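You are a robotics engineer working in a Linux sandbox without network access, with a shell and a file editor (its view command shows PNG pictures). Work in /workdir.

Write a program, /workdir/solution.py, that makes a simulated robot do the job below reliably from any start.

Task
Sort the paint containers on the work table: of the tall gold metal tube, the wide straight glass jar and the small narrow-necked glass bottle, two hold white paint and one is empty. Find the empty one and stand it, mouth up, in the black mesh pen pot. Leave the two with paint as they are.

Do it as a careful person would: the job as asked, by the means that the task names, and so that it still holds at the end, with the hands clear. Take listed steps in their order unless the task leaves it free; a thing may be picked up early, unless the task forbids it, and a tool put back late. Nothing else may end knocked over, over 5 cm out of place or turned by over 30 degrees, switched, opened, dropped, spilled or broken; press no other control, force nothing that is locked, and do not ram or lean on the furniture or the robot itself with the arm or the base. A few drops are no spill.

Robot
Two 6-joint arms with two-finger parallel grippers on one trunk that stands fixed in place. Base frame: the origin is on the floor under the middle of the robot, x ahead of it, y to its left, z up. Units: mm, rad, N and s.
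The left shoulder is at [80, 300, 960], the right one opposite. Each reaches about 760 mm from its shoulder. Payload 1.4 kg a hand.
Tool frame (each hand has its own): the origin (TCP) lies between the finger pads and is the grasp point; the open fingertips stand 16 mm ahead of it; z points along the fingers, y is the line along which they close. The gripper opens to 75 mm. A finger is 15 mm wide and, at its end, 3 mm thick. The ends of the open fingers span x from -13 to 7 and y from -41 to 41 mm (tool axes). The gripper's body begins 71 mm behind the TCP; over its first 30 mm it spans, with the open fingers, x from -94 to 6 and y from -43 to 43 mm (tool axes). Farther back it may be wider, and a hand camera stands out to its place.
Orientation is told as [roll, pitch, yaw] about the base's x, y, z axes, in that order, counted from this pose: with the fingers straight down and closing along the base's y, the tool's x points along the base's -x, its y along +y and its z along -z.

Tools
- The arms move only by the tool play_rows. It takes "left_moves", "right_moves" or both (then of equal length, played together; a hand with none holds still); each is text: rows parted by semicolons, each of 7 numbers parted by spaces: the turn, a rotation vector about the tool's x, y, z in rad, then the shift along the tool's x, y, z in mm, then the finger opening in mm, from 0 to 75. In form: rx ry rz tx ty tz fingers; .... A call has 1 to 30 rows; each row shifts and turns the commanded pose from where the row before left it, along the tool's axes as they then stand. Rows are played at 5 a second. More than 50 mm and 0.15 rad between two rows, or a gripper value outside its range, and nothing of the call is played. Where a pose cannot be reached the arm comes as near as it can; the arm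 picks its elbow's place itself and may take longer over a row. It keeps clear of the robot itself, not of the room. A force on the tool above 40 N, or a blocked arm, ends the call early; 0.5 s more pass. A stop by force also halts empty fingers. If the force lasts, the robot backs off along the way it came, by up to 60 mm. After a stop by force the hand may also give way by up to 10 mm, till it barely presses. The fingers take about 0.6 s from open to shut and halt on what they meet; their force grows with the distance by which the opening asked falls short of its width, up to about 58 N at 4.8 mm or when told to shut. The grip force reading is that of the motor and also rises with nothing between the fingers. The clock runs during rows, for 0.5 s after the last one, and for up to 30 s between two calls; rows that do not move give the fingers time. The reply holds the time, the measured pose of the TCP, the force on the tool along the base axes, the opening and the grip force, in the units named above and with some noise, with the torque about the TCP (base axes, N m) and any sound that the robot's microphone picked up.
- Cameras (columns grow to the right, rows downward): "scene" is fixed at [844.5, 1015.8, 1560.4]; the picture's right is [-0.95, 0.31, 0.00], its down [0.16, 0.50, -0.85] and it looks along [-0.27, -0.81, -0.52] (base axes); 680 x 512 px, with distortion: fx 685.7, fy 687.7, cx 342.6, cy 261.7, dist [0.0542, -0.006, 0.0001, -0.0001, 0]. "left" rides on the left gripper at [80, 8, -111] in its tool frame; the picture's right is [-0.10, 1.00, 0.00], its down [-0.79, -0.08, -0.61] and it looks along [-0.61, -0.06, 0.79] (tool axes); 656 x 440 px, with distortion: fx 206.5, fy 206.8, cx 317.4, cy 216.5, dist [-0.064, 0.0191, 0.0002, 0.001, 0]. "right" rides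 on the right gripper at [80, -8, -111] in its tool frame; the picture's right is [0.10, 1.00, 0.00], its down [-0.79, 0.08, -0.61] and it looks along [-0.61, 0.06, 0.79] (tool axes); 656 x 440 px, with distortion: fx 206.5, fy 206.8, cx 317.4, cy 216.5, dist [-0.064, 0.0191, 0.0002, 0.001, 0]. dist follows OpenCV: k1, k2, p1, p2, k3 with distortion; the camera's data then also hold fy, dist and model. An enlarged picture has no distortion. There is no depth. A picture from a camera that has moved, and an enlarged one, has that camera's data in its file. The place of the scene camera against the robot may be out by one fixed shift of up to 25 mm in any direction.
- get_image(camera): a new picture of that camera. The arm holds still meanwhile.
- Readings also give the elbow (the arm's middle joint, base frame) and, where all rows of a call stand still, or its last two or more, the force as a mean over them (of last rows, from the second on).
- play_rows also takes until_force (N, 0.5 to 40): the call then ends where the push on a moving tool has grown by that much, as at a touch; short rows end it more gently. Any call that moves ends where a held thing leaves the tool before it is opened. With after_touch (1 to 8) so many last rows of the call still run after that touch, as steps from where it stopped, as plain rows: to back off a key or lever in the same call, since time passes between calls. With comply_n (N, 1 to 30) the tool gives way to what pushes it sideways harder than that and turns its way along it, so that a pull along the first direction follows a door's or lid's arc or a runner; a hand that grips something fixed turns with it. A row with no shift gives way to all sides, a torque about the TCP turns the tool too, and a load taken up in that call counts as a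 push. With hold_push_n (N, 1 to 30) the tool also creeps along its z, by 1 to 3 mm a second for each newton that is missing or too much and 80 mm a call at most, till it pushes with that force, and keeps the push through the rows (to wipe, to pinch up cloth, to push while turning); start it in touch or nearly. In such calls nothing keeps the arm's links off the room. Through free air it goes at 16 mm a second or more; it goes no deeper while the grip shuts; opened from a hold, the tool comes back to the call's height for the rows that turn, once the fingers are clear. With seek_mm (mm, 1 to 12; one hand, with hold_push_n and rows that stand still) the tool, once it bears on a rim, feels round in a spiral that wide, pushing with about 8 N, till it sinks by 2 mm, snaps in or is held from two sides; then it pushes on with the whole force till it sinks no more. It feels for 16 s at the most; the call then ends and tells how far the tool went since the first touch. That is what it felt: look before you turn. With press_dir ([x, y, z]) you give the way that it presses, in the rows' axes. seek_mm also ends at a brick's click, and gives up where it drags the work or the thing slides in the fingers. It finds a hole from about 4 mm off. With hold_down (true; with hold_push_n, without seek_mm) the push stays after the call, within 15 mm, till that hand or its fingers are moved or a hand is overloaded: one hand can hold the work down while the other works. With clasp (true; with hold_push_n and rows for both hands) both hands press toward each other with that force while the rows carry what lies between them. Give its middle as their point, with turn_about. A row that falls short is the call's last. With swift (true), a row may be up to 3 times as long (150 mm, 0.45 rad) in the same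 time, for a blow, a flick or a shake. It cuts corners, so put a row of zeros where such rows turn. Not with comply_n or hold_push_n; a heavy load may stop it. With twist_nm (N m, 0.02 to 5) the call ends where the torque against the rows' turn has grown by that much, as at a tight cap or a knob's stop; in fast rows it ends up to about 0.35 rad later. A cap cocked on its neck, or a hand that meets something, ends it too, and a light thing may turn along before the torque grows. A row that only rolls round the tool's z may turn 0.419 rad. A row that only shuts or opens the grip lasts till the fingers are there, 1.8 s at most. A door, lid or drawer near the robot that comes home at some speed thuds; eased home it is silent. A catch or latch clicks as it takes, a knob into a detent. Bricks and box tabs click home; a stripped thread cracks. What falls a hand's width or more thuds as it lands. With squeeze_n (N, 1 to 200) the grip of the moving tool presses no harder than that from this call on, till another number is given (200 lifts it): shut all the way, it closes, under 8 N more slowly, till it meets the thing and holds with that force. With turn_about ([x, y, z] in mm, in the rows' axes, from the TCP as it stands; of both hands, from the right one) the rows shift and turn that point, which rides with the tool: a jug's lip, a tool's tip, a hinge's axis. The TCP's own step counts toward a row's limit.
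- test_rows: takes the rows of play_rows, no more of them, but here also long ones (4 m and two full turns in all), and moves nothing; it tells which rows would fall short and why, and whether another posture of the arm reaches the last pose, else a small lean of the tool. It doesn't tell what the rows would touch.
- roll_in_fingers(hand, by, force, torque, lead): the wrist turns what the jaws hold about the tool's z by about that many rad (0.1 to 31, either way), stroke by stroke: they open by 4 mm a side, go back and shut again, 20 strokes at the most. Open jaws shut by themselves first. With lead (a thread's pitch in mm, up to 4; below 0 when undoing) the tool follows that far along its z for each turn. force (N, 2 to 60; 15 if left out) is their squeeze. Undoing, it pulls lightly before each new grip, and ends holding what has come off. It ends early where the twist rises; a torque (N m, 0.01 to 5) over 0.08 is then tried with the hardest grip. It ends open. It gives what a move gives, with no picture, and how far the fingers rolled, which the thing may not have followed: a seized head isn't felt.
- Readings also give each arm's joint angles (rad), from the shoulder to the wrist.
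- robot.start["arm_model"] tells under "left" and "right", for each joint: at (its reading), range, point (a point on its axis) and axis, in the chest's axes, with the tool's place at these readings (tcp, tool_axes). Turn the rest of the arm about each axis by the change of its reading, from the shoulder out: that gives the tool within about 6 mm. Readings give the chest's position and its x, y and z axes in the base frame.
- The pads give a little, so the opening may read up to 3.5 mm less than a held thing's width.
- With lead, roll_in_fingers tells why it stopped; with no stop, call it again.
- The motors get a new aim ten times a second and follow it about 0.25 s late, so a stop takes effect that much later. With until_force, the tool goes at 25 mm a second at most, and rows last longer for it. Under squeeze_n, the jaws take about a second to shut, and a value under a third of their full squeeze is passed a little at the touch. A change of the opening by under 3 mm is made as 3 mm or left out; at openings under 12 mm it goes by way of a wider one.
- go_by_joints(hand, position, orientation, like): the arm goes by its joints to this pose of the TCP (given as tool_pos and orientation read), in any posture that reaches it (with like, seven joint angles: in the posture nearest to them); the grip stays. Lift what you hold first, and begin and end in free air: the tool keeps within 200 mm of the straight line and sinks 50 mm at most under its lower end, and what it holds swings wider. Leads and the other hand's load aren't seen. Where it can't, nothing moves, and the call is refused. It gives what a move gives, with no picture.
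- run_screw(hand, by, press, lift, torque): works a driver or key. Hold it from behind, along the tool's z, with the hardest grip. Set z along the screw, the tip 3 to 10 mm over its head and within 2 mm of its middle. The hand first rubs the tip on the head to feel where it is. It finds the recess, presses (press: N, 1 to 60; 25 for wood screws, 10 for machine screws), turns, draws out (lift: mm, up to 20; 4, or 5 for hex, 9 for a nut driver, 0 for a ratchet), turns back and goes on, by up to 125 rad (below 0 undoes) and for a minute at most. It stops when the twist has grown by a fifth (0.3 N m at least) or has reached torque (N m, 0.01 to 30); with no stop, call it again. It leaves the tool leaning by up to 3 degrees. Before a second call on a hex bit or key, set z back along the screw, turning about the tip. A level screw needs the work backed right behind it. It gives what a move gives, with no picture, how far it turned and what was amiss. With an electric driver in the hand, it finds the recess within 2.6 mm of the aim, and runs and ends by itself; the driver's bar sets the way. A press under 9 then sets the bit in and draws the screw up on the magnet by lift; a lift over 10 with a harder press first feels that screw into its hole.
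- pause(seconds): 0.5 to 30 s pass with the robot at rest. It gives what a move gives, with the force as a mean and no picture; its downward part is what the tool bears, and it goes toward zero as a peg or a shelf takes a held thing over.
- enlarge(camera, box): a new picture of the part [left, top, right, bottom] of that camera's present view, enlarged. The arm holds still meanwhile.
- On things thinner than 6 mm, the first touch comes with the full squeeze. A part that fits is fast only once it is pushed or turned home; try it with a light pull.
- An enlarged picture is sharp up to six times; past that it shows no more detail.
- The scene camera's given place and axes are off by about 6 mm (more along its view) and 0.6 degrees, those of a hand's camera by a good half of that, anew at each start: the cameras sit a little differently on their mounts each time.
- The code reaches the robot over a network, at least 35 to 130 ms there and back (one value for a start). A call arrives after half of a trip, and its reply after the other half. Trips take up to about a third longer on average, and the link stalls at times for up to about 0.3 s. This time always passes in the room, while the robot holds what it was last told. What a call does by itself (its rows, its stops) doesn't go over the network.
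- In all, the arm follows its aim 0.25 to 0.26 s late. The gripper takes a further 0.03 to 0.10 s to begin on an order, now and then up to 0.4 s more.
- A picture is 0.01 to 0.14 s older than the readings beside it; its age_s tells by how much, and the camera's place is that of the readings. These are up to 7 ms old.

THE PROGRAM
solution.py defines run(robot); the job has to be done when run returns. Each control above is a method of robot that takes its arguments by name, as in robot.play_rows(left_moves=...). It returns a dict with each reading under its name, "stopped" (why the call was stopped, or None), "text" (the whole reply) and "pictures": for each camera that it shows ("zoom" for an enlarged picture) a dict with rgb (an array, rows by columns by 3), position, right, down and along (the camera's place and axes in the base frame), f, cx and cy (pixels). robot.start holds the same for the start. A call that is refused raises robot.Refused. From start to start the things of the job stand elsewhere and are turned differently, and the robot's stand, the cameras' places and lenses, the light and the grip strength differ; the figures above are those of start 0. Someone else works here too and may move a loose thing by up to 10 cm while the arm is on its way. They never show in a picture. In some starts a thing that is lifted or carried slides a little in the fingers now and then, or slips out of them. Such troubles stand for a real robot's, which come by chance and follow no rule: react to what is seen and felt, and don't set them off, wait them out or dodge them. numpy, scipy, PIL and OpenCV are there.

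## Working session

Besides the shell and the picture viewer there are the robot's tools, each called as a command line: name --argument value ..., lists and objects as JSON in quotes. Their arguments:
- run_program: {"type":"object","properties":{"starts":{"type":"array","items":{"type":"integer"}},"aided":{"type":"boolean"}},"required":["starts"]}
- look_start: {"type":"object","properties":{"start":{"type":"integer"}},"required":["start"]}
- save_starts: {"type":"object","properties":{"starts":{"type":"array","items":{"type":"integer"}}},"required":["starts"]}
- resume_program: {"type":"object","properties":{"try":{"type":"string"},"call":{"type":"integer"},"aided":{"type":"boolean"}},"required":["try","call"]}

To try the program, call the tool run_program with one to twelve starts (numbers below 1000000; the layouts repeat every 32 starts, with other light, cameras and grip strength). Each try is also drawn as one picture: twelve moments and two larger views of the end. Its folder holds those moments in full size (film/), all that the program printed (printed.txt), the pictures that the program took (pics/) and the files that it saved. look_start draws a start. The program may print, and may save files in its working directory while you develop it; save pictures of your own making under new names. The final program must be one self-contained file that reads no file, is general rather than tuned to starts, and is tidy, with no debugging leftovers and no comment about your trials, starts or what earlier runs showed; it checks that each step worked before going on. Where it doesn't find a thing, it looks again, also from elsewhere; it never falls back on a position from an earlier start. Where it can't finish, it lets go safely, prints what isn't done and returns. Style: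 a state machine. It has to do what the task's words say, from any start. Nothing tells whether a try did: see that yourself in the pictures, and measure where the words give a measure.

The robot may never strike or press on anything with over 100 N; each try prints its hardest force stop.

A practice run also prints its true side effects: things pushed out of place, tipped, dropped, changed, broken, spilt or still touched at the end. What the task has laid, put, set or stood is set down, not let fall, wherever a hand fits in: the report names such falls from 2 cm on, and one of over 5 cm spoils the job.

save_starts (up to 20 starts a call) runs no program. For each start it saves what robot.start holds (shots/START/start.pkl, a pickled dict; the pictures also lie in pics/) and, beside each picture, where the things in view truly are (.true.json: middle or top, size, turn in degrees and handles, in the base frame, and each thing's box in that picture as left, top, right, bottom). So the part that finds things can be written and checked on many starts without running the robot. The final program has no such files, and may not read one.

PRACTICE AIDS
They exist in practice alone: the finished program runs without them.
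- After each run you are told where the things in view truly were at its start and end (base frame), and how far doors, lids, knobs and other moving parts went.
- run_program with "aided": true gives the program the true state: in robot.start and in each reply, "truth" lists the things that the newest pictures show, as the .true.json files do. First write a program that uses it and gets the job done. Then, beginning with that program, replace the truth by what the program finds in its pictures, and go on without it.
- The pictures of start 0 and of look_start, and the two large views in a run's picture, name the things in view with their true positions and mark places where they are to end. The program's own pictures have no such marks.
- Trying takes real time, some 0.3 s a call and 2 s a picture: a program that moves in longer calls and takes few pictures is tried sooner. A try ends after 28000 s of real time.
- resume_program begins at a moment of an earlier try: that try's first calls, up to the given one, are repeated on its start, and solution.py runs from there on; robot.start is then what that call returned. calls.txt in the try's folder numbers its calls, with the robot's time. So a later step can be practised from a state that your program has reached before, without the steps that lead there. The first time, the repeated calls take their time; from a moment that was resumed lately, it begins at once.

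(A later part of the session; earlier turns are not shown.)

```bash
cd /workdir; cat > tab.py <<'E'
import json,pickle,sys,glob,os
for s in sorted(int(x) for x in os.listdir('shots')):
    t={}
    for c in ['scene','left','right']:
        for th in json.load(open(f'shots/{s}/pics/000_{c}.true.json'))['things']:
            t.setdefault(th['name'],th)
    d=pickle.load(open(f'shots/{s}/start.pkl','rb'))
    print(s,d['pictures']['scene']['position'],d['pictures']['scene']['f'],d['chest position'],d['left_tool_pos'],d['right_tool_pos'])
    for n in ['metal tube vase','bud vase','small cylinder vase','pen pot']:
        th=t.pop(n,None)
        print('    ',n,th and (th['centre'],th['size'],th['foot_top_z']))
    print('    ',[(n,th['centre']) for n,th in t.items()])
E
python3 tab.py; python3 -c "import cv2,scipy,numpy;print(cv2.__version__,scipy.__version__,numpy.__version__)"; python3 -c "import torch"; python3 -c "import sklearn"; which gcc g++ cc
```

```text
0 [ 844.5 1015.8 1560.4] 685.7 [-0.0, -0.1, 960.0] [391.1, 300.1, 883.4] [394.3, -300.3, 884.4]
     metal tube vase ([702.0, 143.0, 865.0], [50.0, 50.0, 210.0], [760.0, 970.0])
     bud vase ([551.0, -195.0, 835.0], [69.0, 69.0, 150.0], [760.0, 910.0])
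     small cylinder vase ([502.0, 331.0, 837.0], [84.0, 84.0, 155.0], [760.0, 915.0])
     pen pot ([653.0, 15.0, 809.0], [80.0, 80.0, 98.0], [760.0, 858.0])
     [('stapler arm', [650.0, -201.0, 801.0]), ('stapler', [650.0, -200.0, 776.0]), ('message card', [720.0, 270.0, 760.0]), ('tape dispenser', [740.0, -200.0, 796.0])]
1 [1523.5  -75.2 1536.3] 685.7 [-0.0, -0.2, 960.0] [397.4, 299.9, 886.5] [394.5, -300.0, 884.9]
     metal tube vase ([668.0, 86.0, 865.0], [50.0, 50.0, 210.0], [760.0, 970.0])
     bud vase ([487.0, -109.0, 835.0], [69.0, 69.0, 150.0], [760.0, 910.0])
     small cylinder vase ([542.0, 118.0, 837.0], [84.0, 84.0, 155.0], [760.0, 915.0])
     pen pot ([637.0, -123.0, 809.0], [80.0, 80.0, 98.0], [760.0, 858.0])
     [('stapler arm', [600.0, -301.0, 801.0]), ('stapler', [600.0, -300.0, 776.0]), ('tape dispenser', [690.0, -300.0, 796.0]), ('message card', [670.0, 170.0, 760.0]), ('small spray bottle', [830.0, -320.0, 872.0]), ('ball of twine', [810.0, -170.0, 795.0])]
2 [ 155.9  622.3 1897. ] 685.7 [0.1, 0.2, 959.9] [398.0, 299.7, 886.0] [397.9, -299.4, 884.5]
     metal tube vase ([581.0, 75.0, 865.0], [50.0, 50.0, 210.0], [760.0, 970.0])
     bud vase ([485.0, -120.0, 835.0], [69.0, 69.0, 150.0], [760.0, 910.0])
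     small cylinder vase ([589.0, 295.0, 837.0], [84.0, 84.0, 155.0], [760.0, 915.0])
     pen pot ([729.0, 31.0, 809.0], [80.0, 80.0, 98.0], [760.0, 858.0])
     [('stapler arm', [650.0, -201.0, 801.0]), ('stapler', [650.0, -200.0, 776.0]), ('message card', [720.0, 270.0, 760.0]), ('tape dispenser', [740.0, -200.0, 796.0])]
3 [1387.3 -256.2 1584.8] 685.7 [0.2, 0.0, 959.9] [397.9, 300.9, 885.5] [399.2, -299.6, 884.5]
     metal tube vase ([528.0, 123.0, 865.0], [50.0, 50.0, 210.0], [760.0, 970.0])
     bud vase ([490.0, 21.0, 835.0], [69.0, 69.0, 150.0], [760.0, 910.0])
     small cylinder vase ([536.0, 313.0, 837.0], [84.0, 84.0, 155.0], [760.0, 915.0])
     pen pot ([619.0, -17.0, 809.0], [80.0, 80.0, 98.0], [760.0, 858.0])
     [('stapler arm', [650.0, -201.0, 801.0]), ('stapler', [650.0, -200.0, 776.0]), ('message card', [720.0, 270.0, 760.0]), ('tape dispenser', [740.0, -200.0, 796.0])]
4 [ 766.  -408.6 1538.4] 685.7 [-0.1, -0.1, 959.9] [397.5, 298.1, 884.6] [397.3, -299.7, 884.1]
     metal tube vase ([493.0, 95.0, 865.0], [50.0, 50.0, 210.0], [760.0, 970.0])
     bud vase ([493.0, -19.0, 835.0], [69.0, 69.0, 150.0], [760.0, 910.0])
     small cylinder vase ([560.0, 230.0, 837.0], [84.0, 84.0, 155.0], [760.0, 915.0])
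     pen pot ([609.0, 25.0, 809.0], [80.0, 80.0, 98.0], [760.0, 858.0])
     [('stapler arm', [650.0, -301.0, 801.0]), ('stapler', [650.0, -300.0, 776.0]), ('tape dispenser', [740.0, -300.0, 796.0]), ('message card', [720.0, 170.0, 760.0])]
5 [ 945.2  575.1 1381.4] 685.7 [-0.0, -0.1, 959.9] [396.9, 300.1, 885.2] [398.0, -299.9, 884.2]
     metal tube vase ([696.0, -5.0, 865.0], [50.0, 50.0, 210.0], [760.0, 970.0])
     bud vase ([530.0, -44.0, 835.0], [69.0, 69.0, 150.0], [760.0, 910.0])
     small cylinder vase ([533.0, 67.0, 837.0], [84.0, 84.0, 155.0], [760.0, 915.0])
     pen pot ([702.0, -103.0, 809.0], [80.0, 80.0, 98.0], [760.0, 858.0])
     [('stapler arm', [650.0, -251.0, 801.0]), ('stapler', [650.0, -250.0, 776.0]), ('message card', [720.0, 220.0, 760.0]), ('tape dispenser', [740.0, -250.0, 796.0])]
6 [ 787.4  508.2 1529.9] 685.7 [-0.1, 0.1, 960.0] [397.6, 297.9, 885.5] [398.7, -299.5, 884.7]
     metal tube vase ([581.0, 7.0, 865.0], [50.0, 50.0, 210.0], [760.0, 970.0])
     bud vase ([545.0, -232.0, 835.0], [69.0, 69.0, 150.0], [760.0, 910.0])
     small cylinder vase ([553.0, 199.0, 837.0], [84.0, 84.0, 155.0], [760.0, 915.0])
     pen pot ([714.0, -152.0, 809.0], [80.0, 80.0, 98.0], [760.0, 858.0])
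     [('stapler arm', [700.0, -301.0, 801.0]), ('stapler', [700.0, -300.0, 776.0]), ('tape dispenser', [790.0, -300.0, 796.0]), ('message card', [770.0, 170.0, 760.0])]
7 [1000.7  260.7 1575. ] 685.7 [0.0, -0.1, 959.9] [397.9, 302.8, 884.6] [393.9, -299.5, 884.4]
     metal tube vase ([536.0, -68.0, 865.0], [50.0, 50.0, 210.0], [760.0, 970.0])
     bud vase ([564.0, -250.0, 835.0], [69.0, 69.0, 150.0], [760.0, 910.0])
     small cylinder vase ([563.0, 283.0, 837.0], [84.0, 84.0, 155.0], [760.0, 915.0])
     pen pot ([735.0, -45.0, 809.0], [80.0, 80.0, 98.0], [760.0, 858.0])
     [('stapler arm', [650.0, -301.0, 801.0]), ('stapler', [650.0, -300.0, 776.0]), ('tape dispenser', [740.0, -300.0, 796.0]), ('message card', [720.0, 170.0, 760.0])]
8 [ 777.5  519.1 1525.9] 662.1 [-0.3, 0.1, 960.1] [398.0, 300.8, 885.2] [397.3, -299.6, 884.1]
     metal tube vase ([584.0, 277.0, 865.0], [50.0, 50.0, 210.0], [760.0, 970.0])
     bud vase ([487.0, 12.0, 835.0], [69.0, 69.0, 150.0], [760.0, 910.0])
     small cylinder vase ([501.0, 161.0, 837.0], [84.0, 84.0, 155.0], [760.0, 915.0])
     pen pot ([687.0, -50.0, 809.0], [80.0, 80.0, 98.0], [760.0, 858.0])
     [('stapler arm', [650.0, -201.0, 801.0]), ('stapler', [650.0, -200.0, 776.0]), ('message card', [720.0, 270.0, 760.0]), ('tape dispenser', [740.0, -200.0, 796.0])]
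9 [1065.  -291.5 1402.2] 685.7 [-0.0, 0.1, 959.9] [399.6, 300.3, 885.1] [397.7, -299.5, 884.3]
     metal tube vase ([504.0, 50.0, 865.0], [50.0, 50.0, 210.0], [760.0, 970.0])
     bud vase ([491.0, -195.0, 835.0], [69.0, 69.0, 150.0], [760.0, 910.0])
     small cylinder vase ([562.0, 218.0, 837.0], [84.0, 84.0, 155.0], [760.0, 915.0])
     pen pot ([684.0, 31.0, 809.0], [80.0, 80.0, 98.0], [760.0, 858.0])
     [('stapler arm', [650.0, -201.0, 801.0]), ('stapler', [650.0, -200.0, 776.0]), ('message card', [720.0, 270.0, 760.0]), ('tape dispenser', [740.0, -200.0, 796.0])]
10 [ 700.2  697.3 1380.9] 642.7 [0.0, -0.1, 960.0] [396.8, 298.4, 885.0] [397.0, -297.4, 884.3]
     metal tube vase ([589.0, 20.0, 865.0], [50.0, 50.0, 210.0], [760.0, 970.0])
     bud vase ([487.0, 14.0, 835.0], [69.0, 69.0, 150.0], [760.0, 910.0])
     small cylinder vase ([546.0, 294.0, 837.0], [84.0, 84.0, 155.0], [760.0, 915.0])
     pen pot ([690.0, -53.0, 809.0], [80.0, 80.0, 98.0], [760.0, 858.0])
     [('stapler arm', [650.0, -251.0, 801.0]), ('stapler', [650.0, -250.0, 776.0]), ('message card', [720.0, 220.0, 760.0]), ('tape dispenser', [740.0, -250.0, 796.0])]
11 [1424.4 -318.6 1554.5] 685.7 [-0.1, 0.1, 960.1] [398.1, 300.4, 885.2] [397.2, -299.5, 884.2]
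     metal tube vase ([637.0, 121.0, 865.0], [50.0, 50.0, 210.0], [760.0, 970.0])
     bud vase ([499.0, -149.0, 835.0], [69.0, 69.0, 150.0], [760.0, 910.0])
     small cylinder vase ([552.0, 271.0, 837.0], [84.0, 84.0, 155.0], [760.0, 915.0])
     pen pot ([606.0, -32.0, 809.0], [80.0, 80.0, 98.0], [760.0, 858.0])
     [('stapler arm', [650.0, -201.0, 801.0]), ('stapler', [650.0, -200.0, 776.0]), ('message card', [720.0, 270.0, 760.0]), ('tape dispenser', [740.0, -200.0, 796.0])]
12 [1017.8 -300.3 1470.1] 685.7 [0.4, 0.1, 960.2] [397.8, 299.4, 885.7] [398.3, -301.1, 884.8]
     metal tube vase ([537.0, 199.0, 865.0], [50.0, 50.0, 210.0], [760.0, 970.0])
     bud vase ([494.0, 87.0, 835.0], [69.0, 69.0, 150.0], [760.0, 910.0])
     small cylinder vase ([580.0, 327.0, 837.0], [84.0, 84.0, 155.0], [760.0, 915.0])
     pen pot ([626.0, 37.0, 809.0], [80.0, 80.0, 98.0], [760.0, 858.0])
     [('stapler arm', [650.0, -201.0, 801.0]), ('stapler', [650.0, -200.0, 776.0]), ('message card', [720.0, 270.0, 760.0]), ('tape dispenser', [740.0, -200.0, 796.0])]
13 [1443.8 -359.4 1616.9] 685.7 [-0.0, 0.1, 960.1] [306.0, 300.3, 885.4] [398.4, -299.5, 884.6]
     metal tube vase ([601.0, 56.0, 865.0], [50.0, 50.0, 210.0], [760.0, 970.0])
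     bud vase ([501.0, -180.0, 835.0], [69.0, 69.0, 150.0], [760.0, 910.0])
     small cylinder vase ([439.0, 255.0, 837.0], [84.0, 84.0, 155.0], [760.0, 915.0])
     pen pot ([710.0, -10.0, 809.0], [80.0, 80.0, 98.0], [760.0, 858.0])
     [('stapler arm', [600.0, -301.0, 801.0]), ('stapler', [600.0, -300.0, 776.0]), ('tape dispenser', [690.0, -300.0, 796.0]), ('message card', [670.0, 170.0, 760.0]), ('small spray bottle', [830.0, -320.0, 872.0]), ('ball of twine', [810.0, -170.0, 795.0])]
14 [ 875.   960.  1646.8] 685.7 [0.2, 0.1, 960.1] [396.8, 302.7, 884.7] [393.9, -297.9, 884.0]
     metal tube vase ([591.0, 31.0, 865.0], [50.0, 50.0, 210.0], [760.0, 970.0])
     bud vase ([550.0, -208.0, 835.0], [69.0, 69.0, 150.0], [760.0, 910.0])
     small cylinder vase ([515.0, 340.0, 837.0], [84.0, 84.0, 155.0], [760.0, 915.0])
     pen pot ([696.0, -88.0, 809.0], [80.0, 80.0, 98.0], [760.0, 858.0])
     [('stapler arm', [650.0, -251.0, 801.0]), ('stapler', [650.0, -250.0, 776.0]), ('message card', [720.0, 220.0, 760.0]), ('tape dispenser', [740.0, -250.0, 796.0])]
15 [ 932.8 -300.7 1574.4] 685.7 [-0.1, 0.2, 960.0] [396.8, 301.4, 884.5] [396.5, -297.4, 884.4]
     metal tube vase ([517.0, 98.0, 865.0], [50.0, 50.0, 210.0], [760.0, 970.0])
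     bud vase ([658.0, -103.0, 835.0], [69.0, 69.0, 150.0], [760.0, 910.0])
     small cylinder vase ([507.0, 213.0, 837.0], [84.0, 84.0, 155.0], [760.0, 915.0])
     pen pot ([731.0, 96.0, 809.0], [80.0, 80.0, 98.0], [760.0, 858.0])
     [('stapler arm', [650.0, -251.0, 801.0]), ('stapler', [650.0, -250.0, 776.0]), ('message card', [720.0, 220.0, 760.0]), ('tape dispenser', [740.0, -250.0, 796.0])]
16 [1196.8 -195.2 1397. ] 685.7 [-0.1, -0.1, 960.0] [397.8, 297.5, 885.0] [393.6, -297.7, 884.1]
     metal tube vase ([572.0, 68.0, 865.0], [50.0, 50.0, 210.0], [760.0, 970.0])
     bud vase ([505.0, -94.0, 835.0], [69.0, 69.0, 150.0], [760.0, 910.0])
     small cylinder vase ([523.0, 323.0, 837.0], [84.0, 84.0, 155.0], [760.0, 915.0])
     pen pot ([706.0, 41.0, 809.0], [80.0, 80.0, 98.0], [760.0, 858.0])
     [('stapler arm', [650.0, -251.0, 801.0]), ('stapler', [650.0, -250.0, 776.0]), ('message card', [720.0, 220.0, 760.0]), ('tape dispenser', [740.0, -250.0, 796.0])]
17 [1421.7 -140.  1553.9] 685.7 [0.2, 0.1, 959.9] [393.7, 300.8, 892.1] [397.5, -298.4, 884.4]
     metal tube vase ([491.0, 131.0, 865.0], [50.0, 50.0, 210.0], [760.0, 970.0])
     bud vase ([486.0, 26.0, 835.0], [69.0, 69.0, 150.0], [760.0, 910.0])
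     small cylinder vase ([506.0, 294.0, 837.0], [84.0, 84.0, 155.0], [760.0, 915.0])
     pen pot ([630.0, -63.0, 809.0], [80.0, 80.0, 98.0], [760.0, 858.0])
     [('stapler arm', [650.0, -251.0, 801.0]), ('stapler', [650.0, -250.0, 776.0]), ('message card', [720.0, 220.0, 760.0]), ('tape dispenser', [740.0, -250.0, 796.0])]
18 [ 325.1  406.5 1611.1] 685.7 [0.0, -0.0, 960.0] [397.6, 297.4, 885.1] [398.3, -298.0, 884.4]
     metal tube vase ([609.0, 173.0, 865.0], [50.0, 50.0, 210.0], [760.0, 970.0])
     bud vase ([484.0, -113.0, 835.0], [69.0, 69.0, 150.0], [760.0, 910.0])
     small cylinder vase ([506.0, 158.0, 837.0], [84.0, 84.0, 155.0], [760.0, 915.0])
     pen pot ([624.0, -79.0, 809.0], [80.0, 80.0, 98.0], [760.0, 858.0])
     [('stapler arm', [650.0, -251.0, 801.0]), ('stapler', [650.0, -250.0, 776.0]), ('message card', [720.0, 220.0, 760.0]), ('tape dispenser', [740.0, -250.0, 796.0])]
19 [ 481.   541.2 1627.5] 556.3 [0.2, -0.0, 960.0] [396.1, 299.3, 886.4] [393.4, -299.4, 884.1]
     metal tube vase ([735.0, 160.0, 865.0], [50.0, 50.0, 210.0], [760.0, 970.0])
     bud vase ([521.0, -179.0, 835.0], [69.0, 69.0, 150.0], [760.0, 910.0])
     small cylinder vase ([511.0, 312.0, 837.0], [84.0, 84.0, 155.0], [760.0, 915.0])
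     pen pot ([714.0, -35.0, 809.0], [80.0, 80.0, 98.0], [760.0, 858.0])
     [('stapler arm', [650.0, -201.0, 801.0]), ('stapler', [650.0, -200.0, 776.0]), ('message card', [720.0, 270.0, 760.0]), ('tape dispenser', [740.0, -200.0, 796.0])]
20 [ 220.1 1304.9 1747.9] 685.7 [-0.1, 0.1, 960.0] [396.7, 302.5, 887.6] [397.9, -300.8, 884.6]
     metal tube vase ([699.0, 159.0, 865.0], [50.0, 50.0, 210.0], [760.0, 970.0])
     bud vase ([539.0, 10.0, 835.0], [69.0, 69.0, 150.0], [760.0, 910.0])
     small cylinder vase ([573.0, 255.0, 837.0], [84.0, 84.0, 155.0], [760.0, 915.0])
     pen pot ([705.0, -16.0, 809.0], [80.0, 80.0, 98.0], [760.0, 858.0])
     [('stapler arm', [700.0, -201.0, 801.0]), ('stapler', [700.0, -200.0, 776.0]), ('message card', [770.0, 270.0, 760.0]), ('tape dispenser', [790.0, -200.0, 796.0])]
21 [1047.7  922.6 1579.1] 685.7 [0.1, 0.2, 959.9] [397.9, 299.5, 884.9] [397.1, -300.6, 882.7]
     metal tube vase ([520.0, 123.0, 865.0], [50.0, 50.0, 210.0], [760.0, 970.0])
     bud vase ([574.0, -111.0, 835.0], [69.0, 69.0, 150.0], [760.0, 910.0])
     small cylinder vase ([629.0, 349.0, 837.0], [84.0, 84.0, 155.0], [760.0, 915.0])
     pen pot ([746.0, 42.0, 809.0], [80.0, 80.0, 98.0], [760.0, 858.0])
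     [('stapler arm', [650.0, -251.0, 801.0]), ('stapler', [650.0, -250.0, 776.0]), ('message card', [720.0, 220.0, 760.0]), ('tape dispenser', [740.0, -250.0, 796.0])]
22 [ 631.9  700.3 1454.3] 645.6 [0.0, -0.1, 960.1] [305.8, 298.2, 885.2] [396.9, -297.4, 884.3]
     metal tube vase ([664.0, 125.0, 865.0], [50.0, 50.0, 210.0], [760.0, 970.0])
     bud vase ([527.0, -101.0, 835.0], [69.0, 69.0, 150.0], [760.0, 910.0])
     small cylinder vase ([458.0, 345.0, 837.0], [84.0, 84.0, 155.0], [760.0, 915.0])
     pen pot ([599.0, 26.0, 809.0], [80.0, 80.0, 98.0], [760.0, 858.0])
     [('stapler arm', [600.0, -251.0, 801.0]), ('stapler', [600.0, -250.0, 776.0]), ('tape dispenser', [690.0, -250.0, 796.0]), ('message card', [670.0, 220.0, 760.0]), ('small spray bottle', [830.0, -270.0, 872.0])]
23 [1852.6  287.9 1906.7] 685.7 [0.2, -0.1, 959.9] [399.2, 303.1, 885.1] [396.8, -300.8, 884.7]
     metal tube vase ([563.0, 170.0, 865.0], [50.0, 50.0, 210.0], [760.0, 970.0])
     bud vase ([573.0, 47.0, 835.0], [69.0, 69.0, 150.0], [760.0, 910.0])
     small cylinder vase ([602.0, 378.0, 837.0], [84.0, 84.0, 155.0], [760.0, 915.0])
     pen pot ([760.0, 27.0, 809.0], [80.0, 80.0, 98.0], [760.0, 858.0])
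     [('stapler arm', [700.0, -201.0, 801.0]), ('stapler', [700.0, -200.0, 776.0]), ('message card', [770.0, 270.0, 760.0]), ('tape dispenser', [790.0, -200.0, 796.0])]
24 [ 932.6  258.7 1578.5] 685.7 [-0.1, 0.1, 959.8] [399.7, 300.4, 885.7] [397.0, -300.6, 884.8]
     metal tube vase ([517.0, 137.0, 865.0], [50.0, 50.0, 210.0], [760.0, 970.0])
     bud vase ([517.0, -67.0, 835.0], [69.0, 69.0, 150.0], [760.0, 910.0])
     small cylinder vase ([521.0, 236.0, 837.0], [84.0, 84.0, 155.0], [760.0, 915.0])
     pen pot ([699.0, 11.0, 809.0], [80.0, 80.0, 98.0], [760.0, 858.0])
     [('stapler arm', [650.0, -201.0, 801.0]), ('stapler', [650.0, -200.0, 776.0]), ('message card', [720.0, 270.0, 760.0]), ('tape dispenser', [740.0, -200.0, 796.0])]
25 [1478.    76.9 1602.9] 685.7 [0.0, -0.0, 960.0] [395.6, 297.7, 887.3] [396.8, -297.7, 884.7]
     metal tube vase ([591.0, 79.0, 865.0], [50.0, 50.0, 210.0], [760.0, 970.0])
     bud vase ([485.0, -9.0, 835.0], [69.0, 69.0, 150.0], [760.0, 910.0])
     small cylinder vase ([483.0, 293.0, 837.0], [84.0, 84.0, 155.0], [760.0, 915.0])
     pen pot ([651.0, -42.0, 809.0], [80.0, 80.0, 98.0], [760.0, 858.0])
     [('stapler arm', [600.0, -201.0, 801.0]), ('stapler', [600.0, -200.0, 776.0]), ('message card', [670.0, 270.0, 760.0]), ('tape dispenser', [690.0, -200.0, 796.0]), ('small spray bottle', [830.0, -220.0, 872.0])]
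26 [ 676.5  652.8 1424.1] 685.7 [-0.0, 0.1, 959.9] [397.8, 302.9, 885.7] [396.5, -303.2, 884.6]
     metal tube vase ([714.0, -23.0, 865.0], [50.0, 50.0, 210.0], [760.0, 970.0])
     bud vase ([539.0, -284.0, 835.0], [69.0, 69.0, 150.0], [760.0, 910.0])
     small cylinder vase ([593.0, 123.0, 837.0], [84.0, 84.0, 155.0], [760.0, 915.0])
     pen pot ([641.0, -143.0, 809.0], [80.0, 80.0, 98.0], [760.0, 858.0])
     [('stapler arm', [650.0, -301.0, 801.0]), ('stapler', [650.0, -300.0, 776.0]), ('tape dispenser', [740.0, -300.0, 796.0]), ('message card', [720.0, 170.0, 760.0])]
27 [ 313.3 -376.1 1632.5] 685.7 [-0.0, 0.0, 959.9] [398.6, 300.9, 886.1] [397.8, -297.5, 884.5]
     metal tube vase ([721.0, 4.0, 865.0], [50.0, 50.0, 210.0], [760.0, 970.0])
     bud vase ([499.0, 22.0, 835.0], [69.0, 69.0, 150.0], [760.0, 910.0])
     small cylinder vase ([550.0, 194.0, 837.0], [84.0, 84.0, 155.0], [760.0, 915.0])
     pen pot ([611.0, -20.0, 809.0], [80.0, 80.0, 98.0], [760.0, 858.0])
     [('stapler arm', [650.0, -251.0, 801.0]), ('stapler', [650.0, -250.0, 776.0]), ('message card', [720.0, 220.0, 760.0]), ('tape dispenser', [740.0, -250.0, 796.0])]
28 [ 811.6  515.6 1522.8] 685.7 [-0.0, -0.1, 960.1] [395.7, 300.3, 888.4] [398.0, -298.3, 884.5]
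     metal tube vase ([702.0, 125.0, 865.0], [50.0, 50.0, 210.0], [760.0, 970.0])
     bud vase ([507.0, -165.0, 835.0], [69.0, 69.0, 150.0], [760.0, 910.0])
     small cylinder vase ([515.0, 115.0, 837.0], [84.0, 84.0, 155.0], [760.0, 915.0])
     pen pot ([635.0, -34.0, 809.0], [80.0, 80.0, 98.0], [760.0, 858.0])
     [('stapler arm', [600.0, -251.0, 801.0]), ('stapler', [600.0, -250.0, 776.0]), ('message card', [670.0, 220.0, 760.0]), ('tape dispenser', [690.0, -250.0, 796.0]), ('small spray bottle', [830.0, -270.0, 872.0])]
29 [ 618.1  399.  1604. ] 685.7 [0.0, -0.0, 960.1] [396.8, 302.7, 885.2] [397.8, -297.8, 884.4]
     metal tube vase ([493.0, 24.0, 865.0], [50.0, 50.0, 210.0], [760.0, 970.0])
     bud vase ([493.0, -184.0, 835.0], [69.0, 69.0, 150.0], [760.0, 910.0])
     small cylinder vase ([518.0, 188.0, 837.0], [84.0, 84.0, 155.0], [760.0, 915.0])
     pen pot ([593.0, -10.0, 809.0], [80.0, 80.0, 98.0], [760.0, 858.0])
     [('stapler arm', [650.0, -251.0, 801.0]), ('stapler', [650.0, -250.0, 776.0]), ('message card', [720.0, 220.0, 760.0]), ('tape dispenser', [740.0, -250.0, 796.0])]
30 [1134.6  -92.9 1434.2] 685.7 [0.1, 0.0, 960.0] [308.1, 297.7, 884.8] [398.1, -299.4, 884.1]
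     metal tube vase ([514.0, 240.0, 865.0], [50.0, 50.0, 210.0], [760.0, 970.0])
     bud vase ([509.0, 50.0, 835.0], [69.0, 69.0, 150.0], [760.0, 910.0])
     small cylinder vase ([541.0, 365.0, 837.0], [84.0, 84.0, 155.0], [760.0, 915.0])
     pen pot ([627.0, -55.0, 809.0], [80.0, 80.0, 98.0], [760.0, 858.0])
     [('stapler arm', [650.0, -201.0, 801.0]), ('stapler', [650.0, -200.0, 776.0]), ('tape dispenser', [740.0, -200.0, 796.0]), ('message card', [720.0, 270.0, 760.0])]
31 [ 992.7 1206.3 1752.4] 685.7 [0.0, 0.1, 960.0] [398.1, 301.8, 885.2] [396.9, -297.3, 884.2]
     metal tube vase ([649.0, 31.0, 865.0], [50.0, 50.0, 210.0], [760.0, 970.0])
     bud vase ([505.0, -193.0, 835.0], [69.0, 69.0, 150.0], [760.0, 910.0])
     small cylinder vase ([577.0, 193.0, 837.0], [84.0, 84.0, 155.0], [760.0, 915.0])
     pen pot ([565.0, -71.0, 809.0], [80.0, 80.0, 98.0], [760.0, 858.0])
     [('stapler arm', [650.0, -251.0, 801.0]), ('stapler', [650.0, -250.0, 776.0]), ('message card', [720.0, 220.0, 760.0]), ('tape dispenser', [740.0, -250.0, 796.0])]
32 [1895.5  115.8 1815.6] 685.7 [-0.1, -0.2, 960.0] [393.2, 300.8, 882.3] [393.9, -299.6, 883.8]
     metal tube vase ([702.0, 143.0, 865.0], [50.0, 50.0, 210.0], [760.0, 970.0])
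     bud vase ([551.0, -195.0, 835.0], [69.0, 69.0, 150.0], [760.0, 910.0])
     small cylinder vase ([502.0, 331.0, 837.0], [84.0, 84.0, 155.0], [760.0, 915.0])
     pen pot ([653.0, 15.0, 809.0], [80.0, 80.0, 98.0], [760.0, 858.0])
     [('stapler arm', [650.0, -201.0, 801.0]), ('stapler', [650.0, -200.0, 776.0]), ('message card', [720.0, 270.0, 760.0]), ('tape dispenser', [740.0, -200.0, 796.0])]
33 [ 424.9  561.9 1517.5] 685.7 [0.1, 0.1, 960.1] [397.6, 300.5, 886.0] [393.4, -303.0, 884.5]
     metal tube vase ([668.0, 86.0, 865.0], [50.0, 50.0, 210.0], [760.0, 970.0])
     bud vase ([487.0, -109.0, 835.0], [69.0, 69.0, 150.0], [760.0, 910.0])
     small cylinder vase ([542.0, 118.0, 837.0], [84.0, 84.0, 155.0], [760.0, 915.0])
     pen pot ([637.0, -123.0, 809.0], [80.0, 80.0, 98.0], [760.0, 858.0])
     [('stapler arm', [600.0, -301.0, 801.0]), ('stapler', [600.0, -300.0, 776.0]), ('tape dispenser', [690.0, -300.0, 796.0]), ('message card', [670.0, 170.0, 760.0]), ('small spray bottle', [830.0, -320.0, 872.0]), ('ball of twine', [810.0, -170.0, 795.0])]
34 [ 742.5  629.2 1492.3] 685.7 [-0.2, -0.0, 960.0] [397.8, 300.6, 886.5] [397.9, -298.4, 885.3]
     metal tube vase ([581.0, 75.0, 865.0], [50.0, 50.0, 210.0], [760.0, 970.0])
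     bud vase ([485.0, -120.0, 835.0], [69.0, 69.0, 150.0], [760.0, 910.0])
     small cylinder vase ([589.0, 295.0, 837.0], [84.0, 84.0, 155.0], [760.0, 915.0])
     pen pot ([729.0, 31.0, 809.0], [80.0, 80.0, 98.0], [760.0, 858.0])
     [('stapler arm', [650.0, -201.0, 801.0]), ('stapler', [650.0, -200.0, 776.0]), ('message card', [720.0, 270.0, 760.0]), ('tape dispenser', [740.0, -200.0, 796.0])]
35 [ 821.  -307.8 1605. ] 685.7 [0.0, 0.2, 959.9] [397.4, 302.9, 885.2] [399.4, -302.5, 884.6]
     metal tube vase ([528.0, 123.0, 865.0], [50.0, 50.0, 210.0], [760.0, 970.0])
     bud vase ([490.0, 21.0, 835.0], [69.0, 69.0, 150.0], [760.0, 910.0])
     small cylinder vase ([536.0, 313.0, 837.0], [84.0, 84.0, 155.0], [760.0, 915.0])
     pen pot ([619.0, -17.0, 809.0], [80.0, 80.0, 98.0], [760.0, 858.0])
     [('stapler arm', [650.0, -201.0, 801.0]), ('stapler', [650.0, -200.0, 776.0]), ('message card', [720.0, 270.0, 760.0]), ('tape dispenser', [740.0, -200.0, 796.0])]
36 [ 253.9 -430.  1572.6] 557.7 [0.0, -0.1, 959.9] [397.5, 298.1, 884.9] [397.2, -299.6, 883.9]
     metal tube vase ([493.0, 95.0, 865.0], [50.0, 50.0, 210.0], [760.0, 970.0])
     bud vase ([493.0, -19.0, 835.0], [69.0, 69.0, 150.0], [760.0, 910.0])
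     small cylinder vase ([560.0, 230.0, 837.0], [84.0, 84.0, 155.0], [760.0, 915.0])
     pen pot ([609.0, 25.0, 809.0], [80.0, 80.0, 98.0], [760.0, 858.0])
     [('stapler arm', [650.0, -301.0, 801.0]), ('stapler', [650.0, -300.0, 776.0]), ('tape dispenser', [740.0, -300.0, 796.0]), ('message card', [720.0, 170.0, 760.0])]
37 [1180.   163.  1468.1] 685.7 [-0.0, -0.1, 959.9] [397.1, 300.1, 884.8] [397.8, -299.7, 884.5]
     metal tube vase ([696.0, -5.0, 865.0], [50.0, 50.0, 210.0], [760.0, 970.0])
     bud vase ([530.0, -44.0, 835.0], [69.0, 69.0, 150.0], [760.0, 910.0])
     small cylinder vase ([533.0, 67.0, 837.0], [84.0, 84.0, 155.0], [760.0, 915.0])
     pen pot ([702.0, -103.0, 809.0], [80.0, 80.0, 98.0], [760.0, 858.0])
     [('stapler arm', [650.0, -251.0, 801.0]), ('stapler', [650.0, -250.0, 776.0]), ('message card', [720.0, 220.0, 760.0]), ('tape dispenser', [740.0, -250.0, 796.0])]
38 [ 784.   446.6 1583.7] 685.7 [-0.0, 0.1, 960.1] [397.6, 297.1, 885.5] [398.7, -298.6, 884.6]
     metal tube vase ([581.0, 7.0, 865.0], [50.0, 50.0, 210.0], [760.0, 970.0])
     bud vase ([545.0, -232.0, 835.0], [69.0, 69.0, 150.0], [760.0, 910.0])
     small cylinder vase ([553.0, 199.0, 837.0], [84.0, 84.0, 155.0], [760.0, 915.0])
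     pen pot ([714.0, -152.0, 809.0], [80.0, 80.0, 98.0], [760.0, 858.0])
     [('stapler arm', [700.0, -301.0, 801.0]), ('stapler', [700.0, -300.0, 776.0]), ('tape dispenser', [790.0, -300.0, 796.0]), ('message card', [770.0, 170.0, 760.0])]
39 [ 786.7  647.8 1379.3] 651.0 [-0.1, -0.1, 960.0] [398.3, 302.6, 885.3] [393.7, -302.7, 884.8]
     metal tube vase ([536.0, -68.0, 865.0], [50.0, 50.0, 210.0], [760.0, 970.0])
     bud vase ([564.0, -250.0, 835.0], [69.0, 69.0, 150.0], [760.0, 910.0])
     small cylinder vase ([563.0, 283.0, 837.0], [84.0, 84.0, 155.0], [760.0, 915.0])
     pen pot ([735.0, -45.0, 809.0], [80.0, 80.0, 98.0], [760.0, 858.0])
     [('stapler arm', [650.0, -301.0, 801.0]), ('stapler', [650.0, -300.0, 776.0]), ('tape dispenser', [740.0, -300.0, 796.0]), ('message card', [720.0, 170.0, 760.0])]
4.12.0 1.16.1 2.3.5Traceback (most recent call last):
  File "<string>", line 1, in <module>
    import torch
ModuleNotFoundError: No module named 'torch'
Traceback (most recent call last):
  File "<string>", line 1, in <module>
    import sklearn
ModuleNotFoundError: No module named 'sklearn'
which: no gcc in (/usr/local/sbin:/usr/local/bin:/usr/sbin:/usr/bin:/sbin:/bin)
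which: no g++ in (/usr/local/sbin:/usr/local/bin:/usr/sbin:/usr/bin:/sbin:/bin)
which: no cc in (/usr/local/sbin:/usr/local/bin:/usr/sbin:/usr/bin:/sbin:/bin)
```

```bash
cd /workdir; mkdir -p v; cat > mont.py <<'E'
import sys,cv2,numpy as np
def mont(files,out,cols=3,scale=1.0,labels=None):
    ims=[cv2.imread(f) if isinstance(f,str) else f for f in files]
    h=max(i.shape[0] for i in ims);w=max(i.shape[1] for i in ims)
    rows=(len(ims)+cols-1)//cols
    M=np.zeros((rows*h,cols*w,3),np.uint8)
    for k,i in enumerate(ims):
        i=i.copy()
        if labels: cv2.putText(i,str(labels[k]),(5,20),0,0.7,(0,255,255),2)
        M[k//cols*h:k//cols*h+i.shape[0],k%cols*w:k%cols*w+i.shape[1]]=i
    if scale!=1: M=cv2.resize(M,None,fx=scale,fy=scale,interpolation=cv2.INTER_AREA if scale<1 else cv2.INTER_CUBIC)
    cv2.imwrite(out,M)
if __name__=='__main__':
    mont(sys.argv[4:],sys.argv[1],int(sys.argv[2]),float(sys.argv[3]),[f[-22:] for f in sys.argv[4:]])
E
python3 -c "
from mont import mont
for k in range(4):
    r=range(k*9,k*9+9)
    mont([f'shots/{s}/pics/000_scene.png' for s in r],f'v/m{k}.png',3,1,list(r))
"
```

```text
(no output)
```

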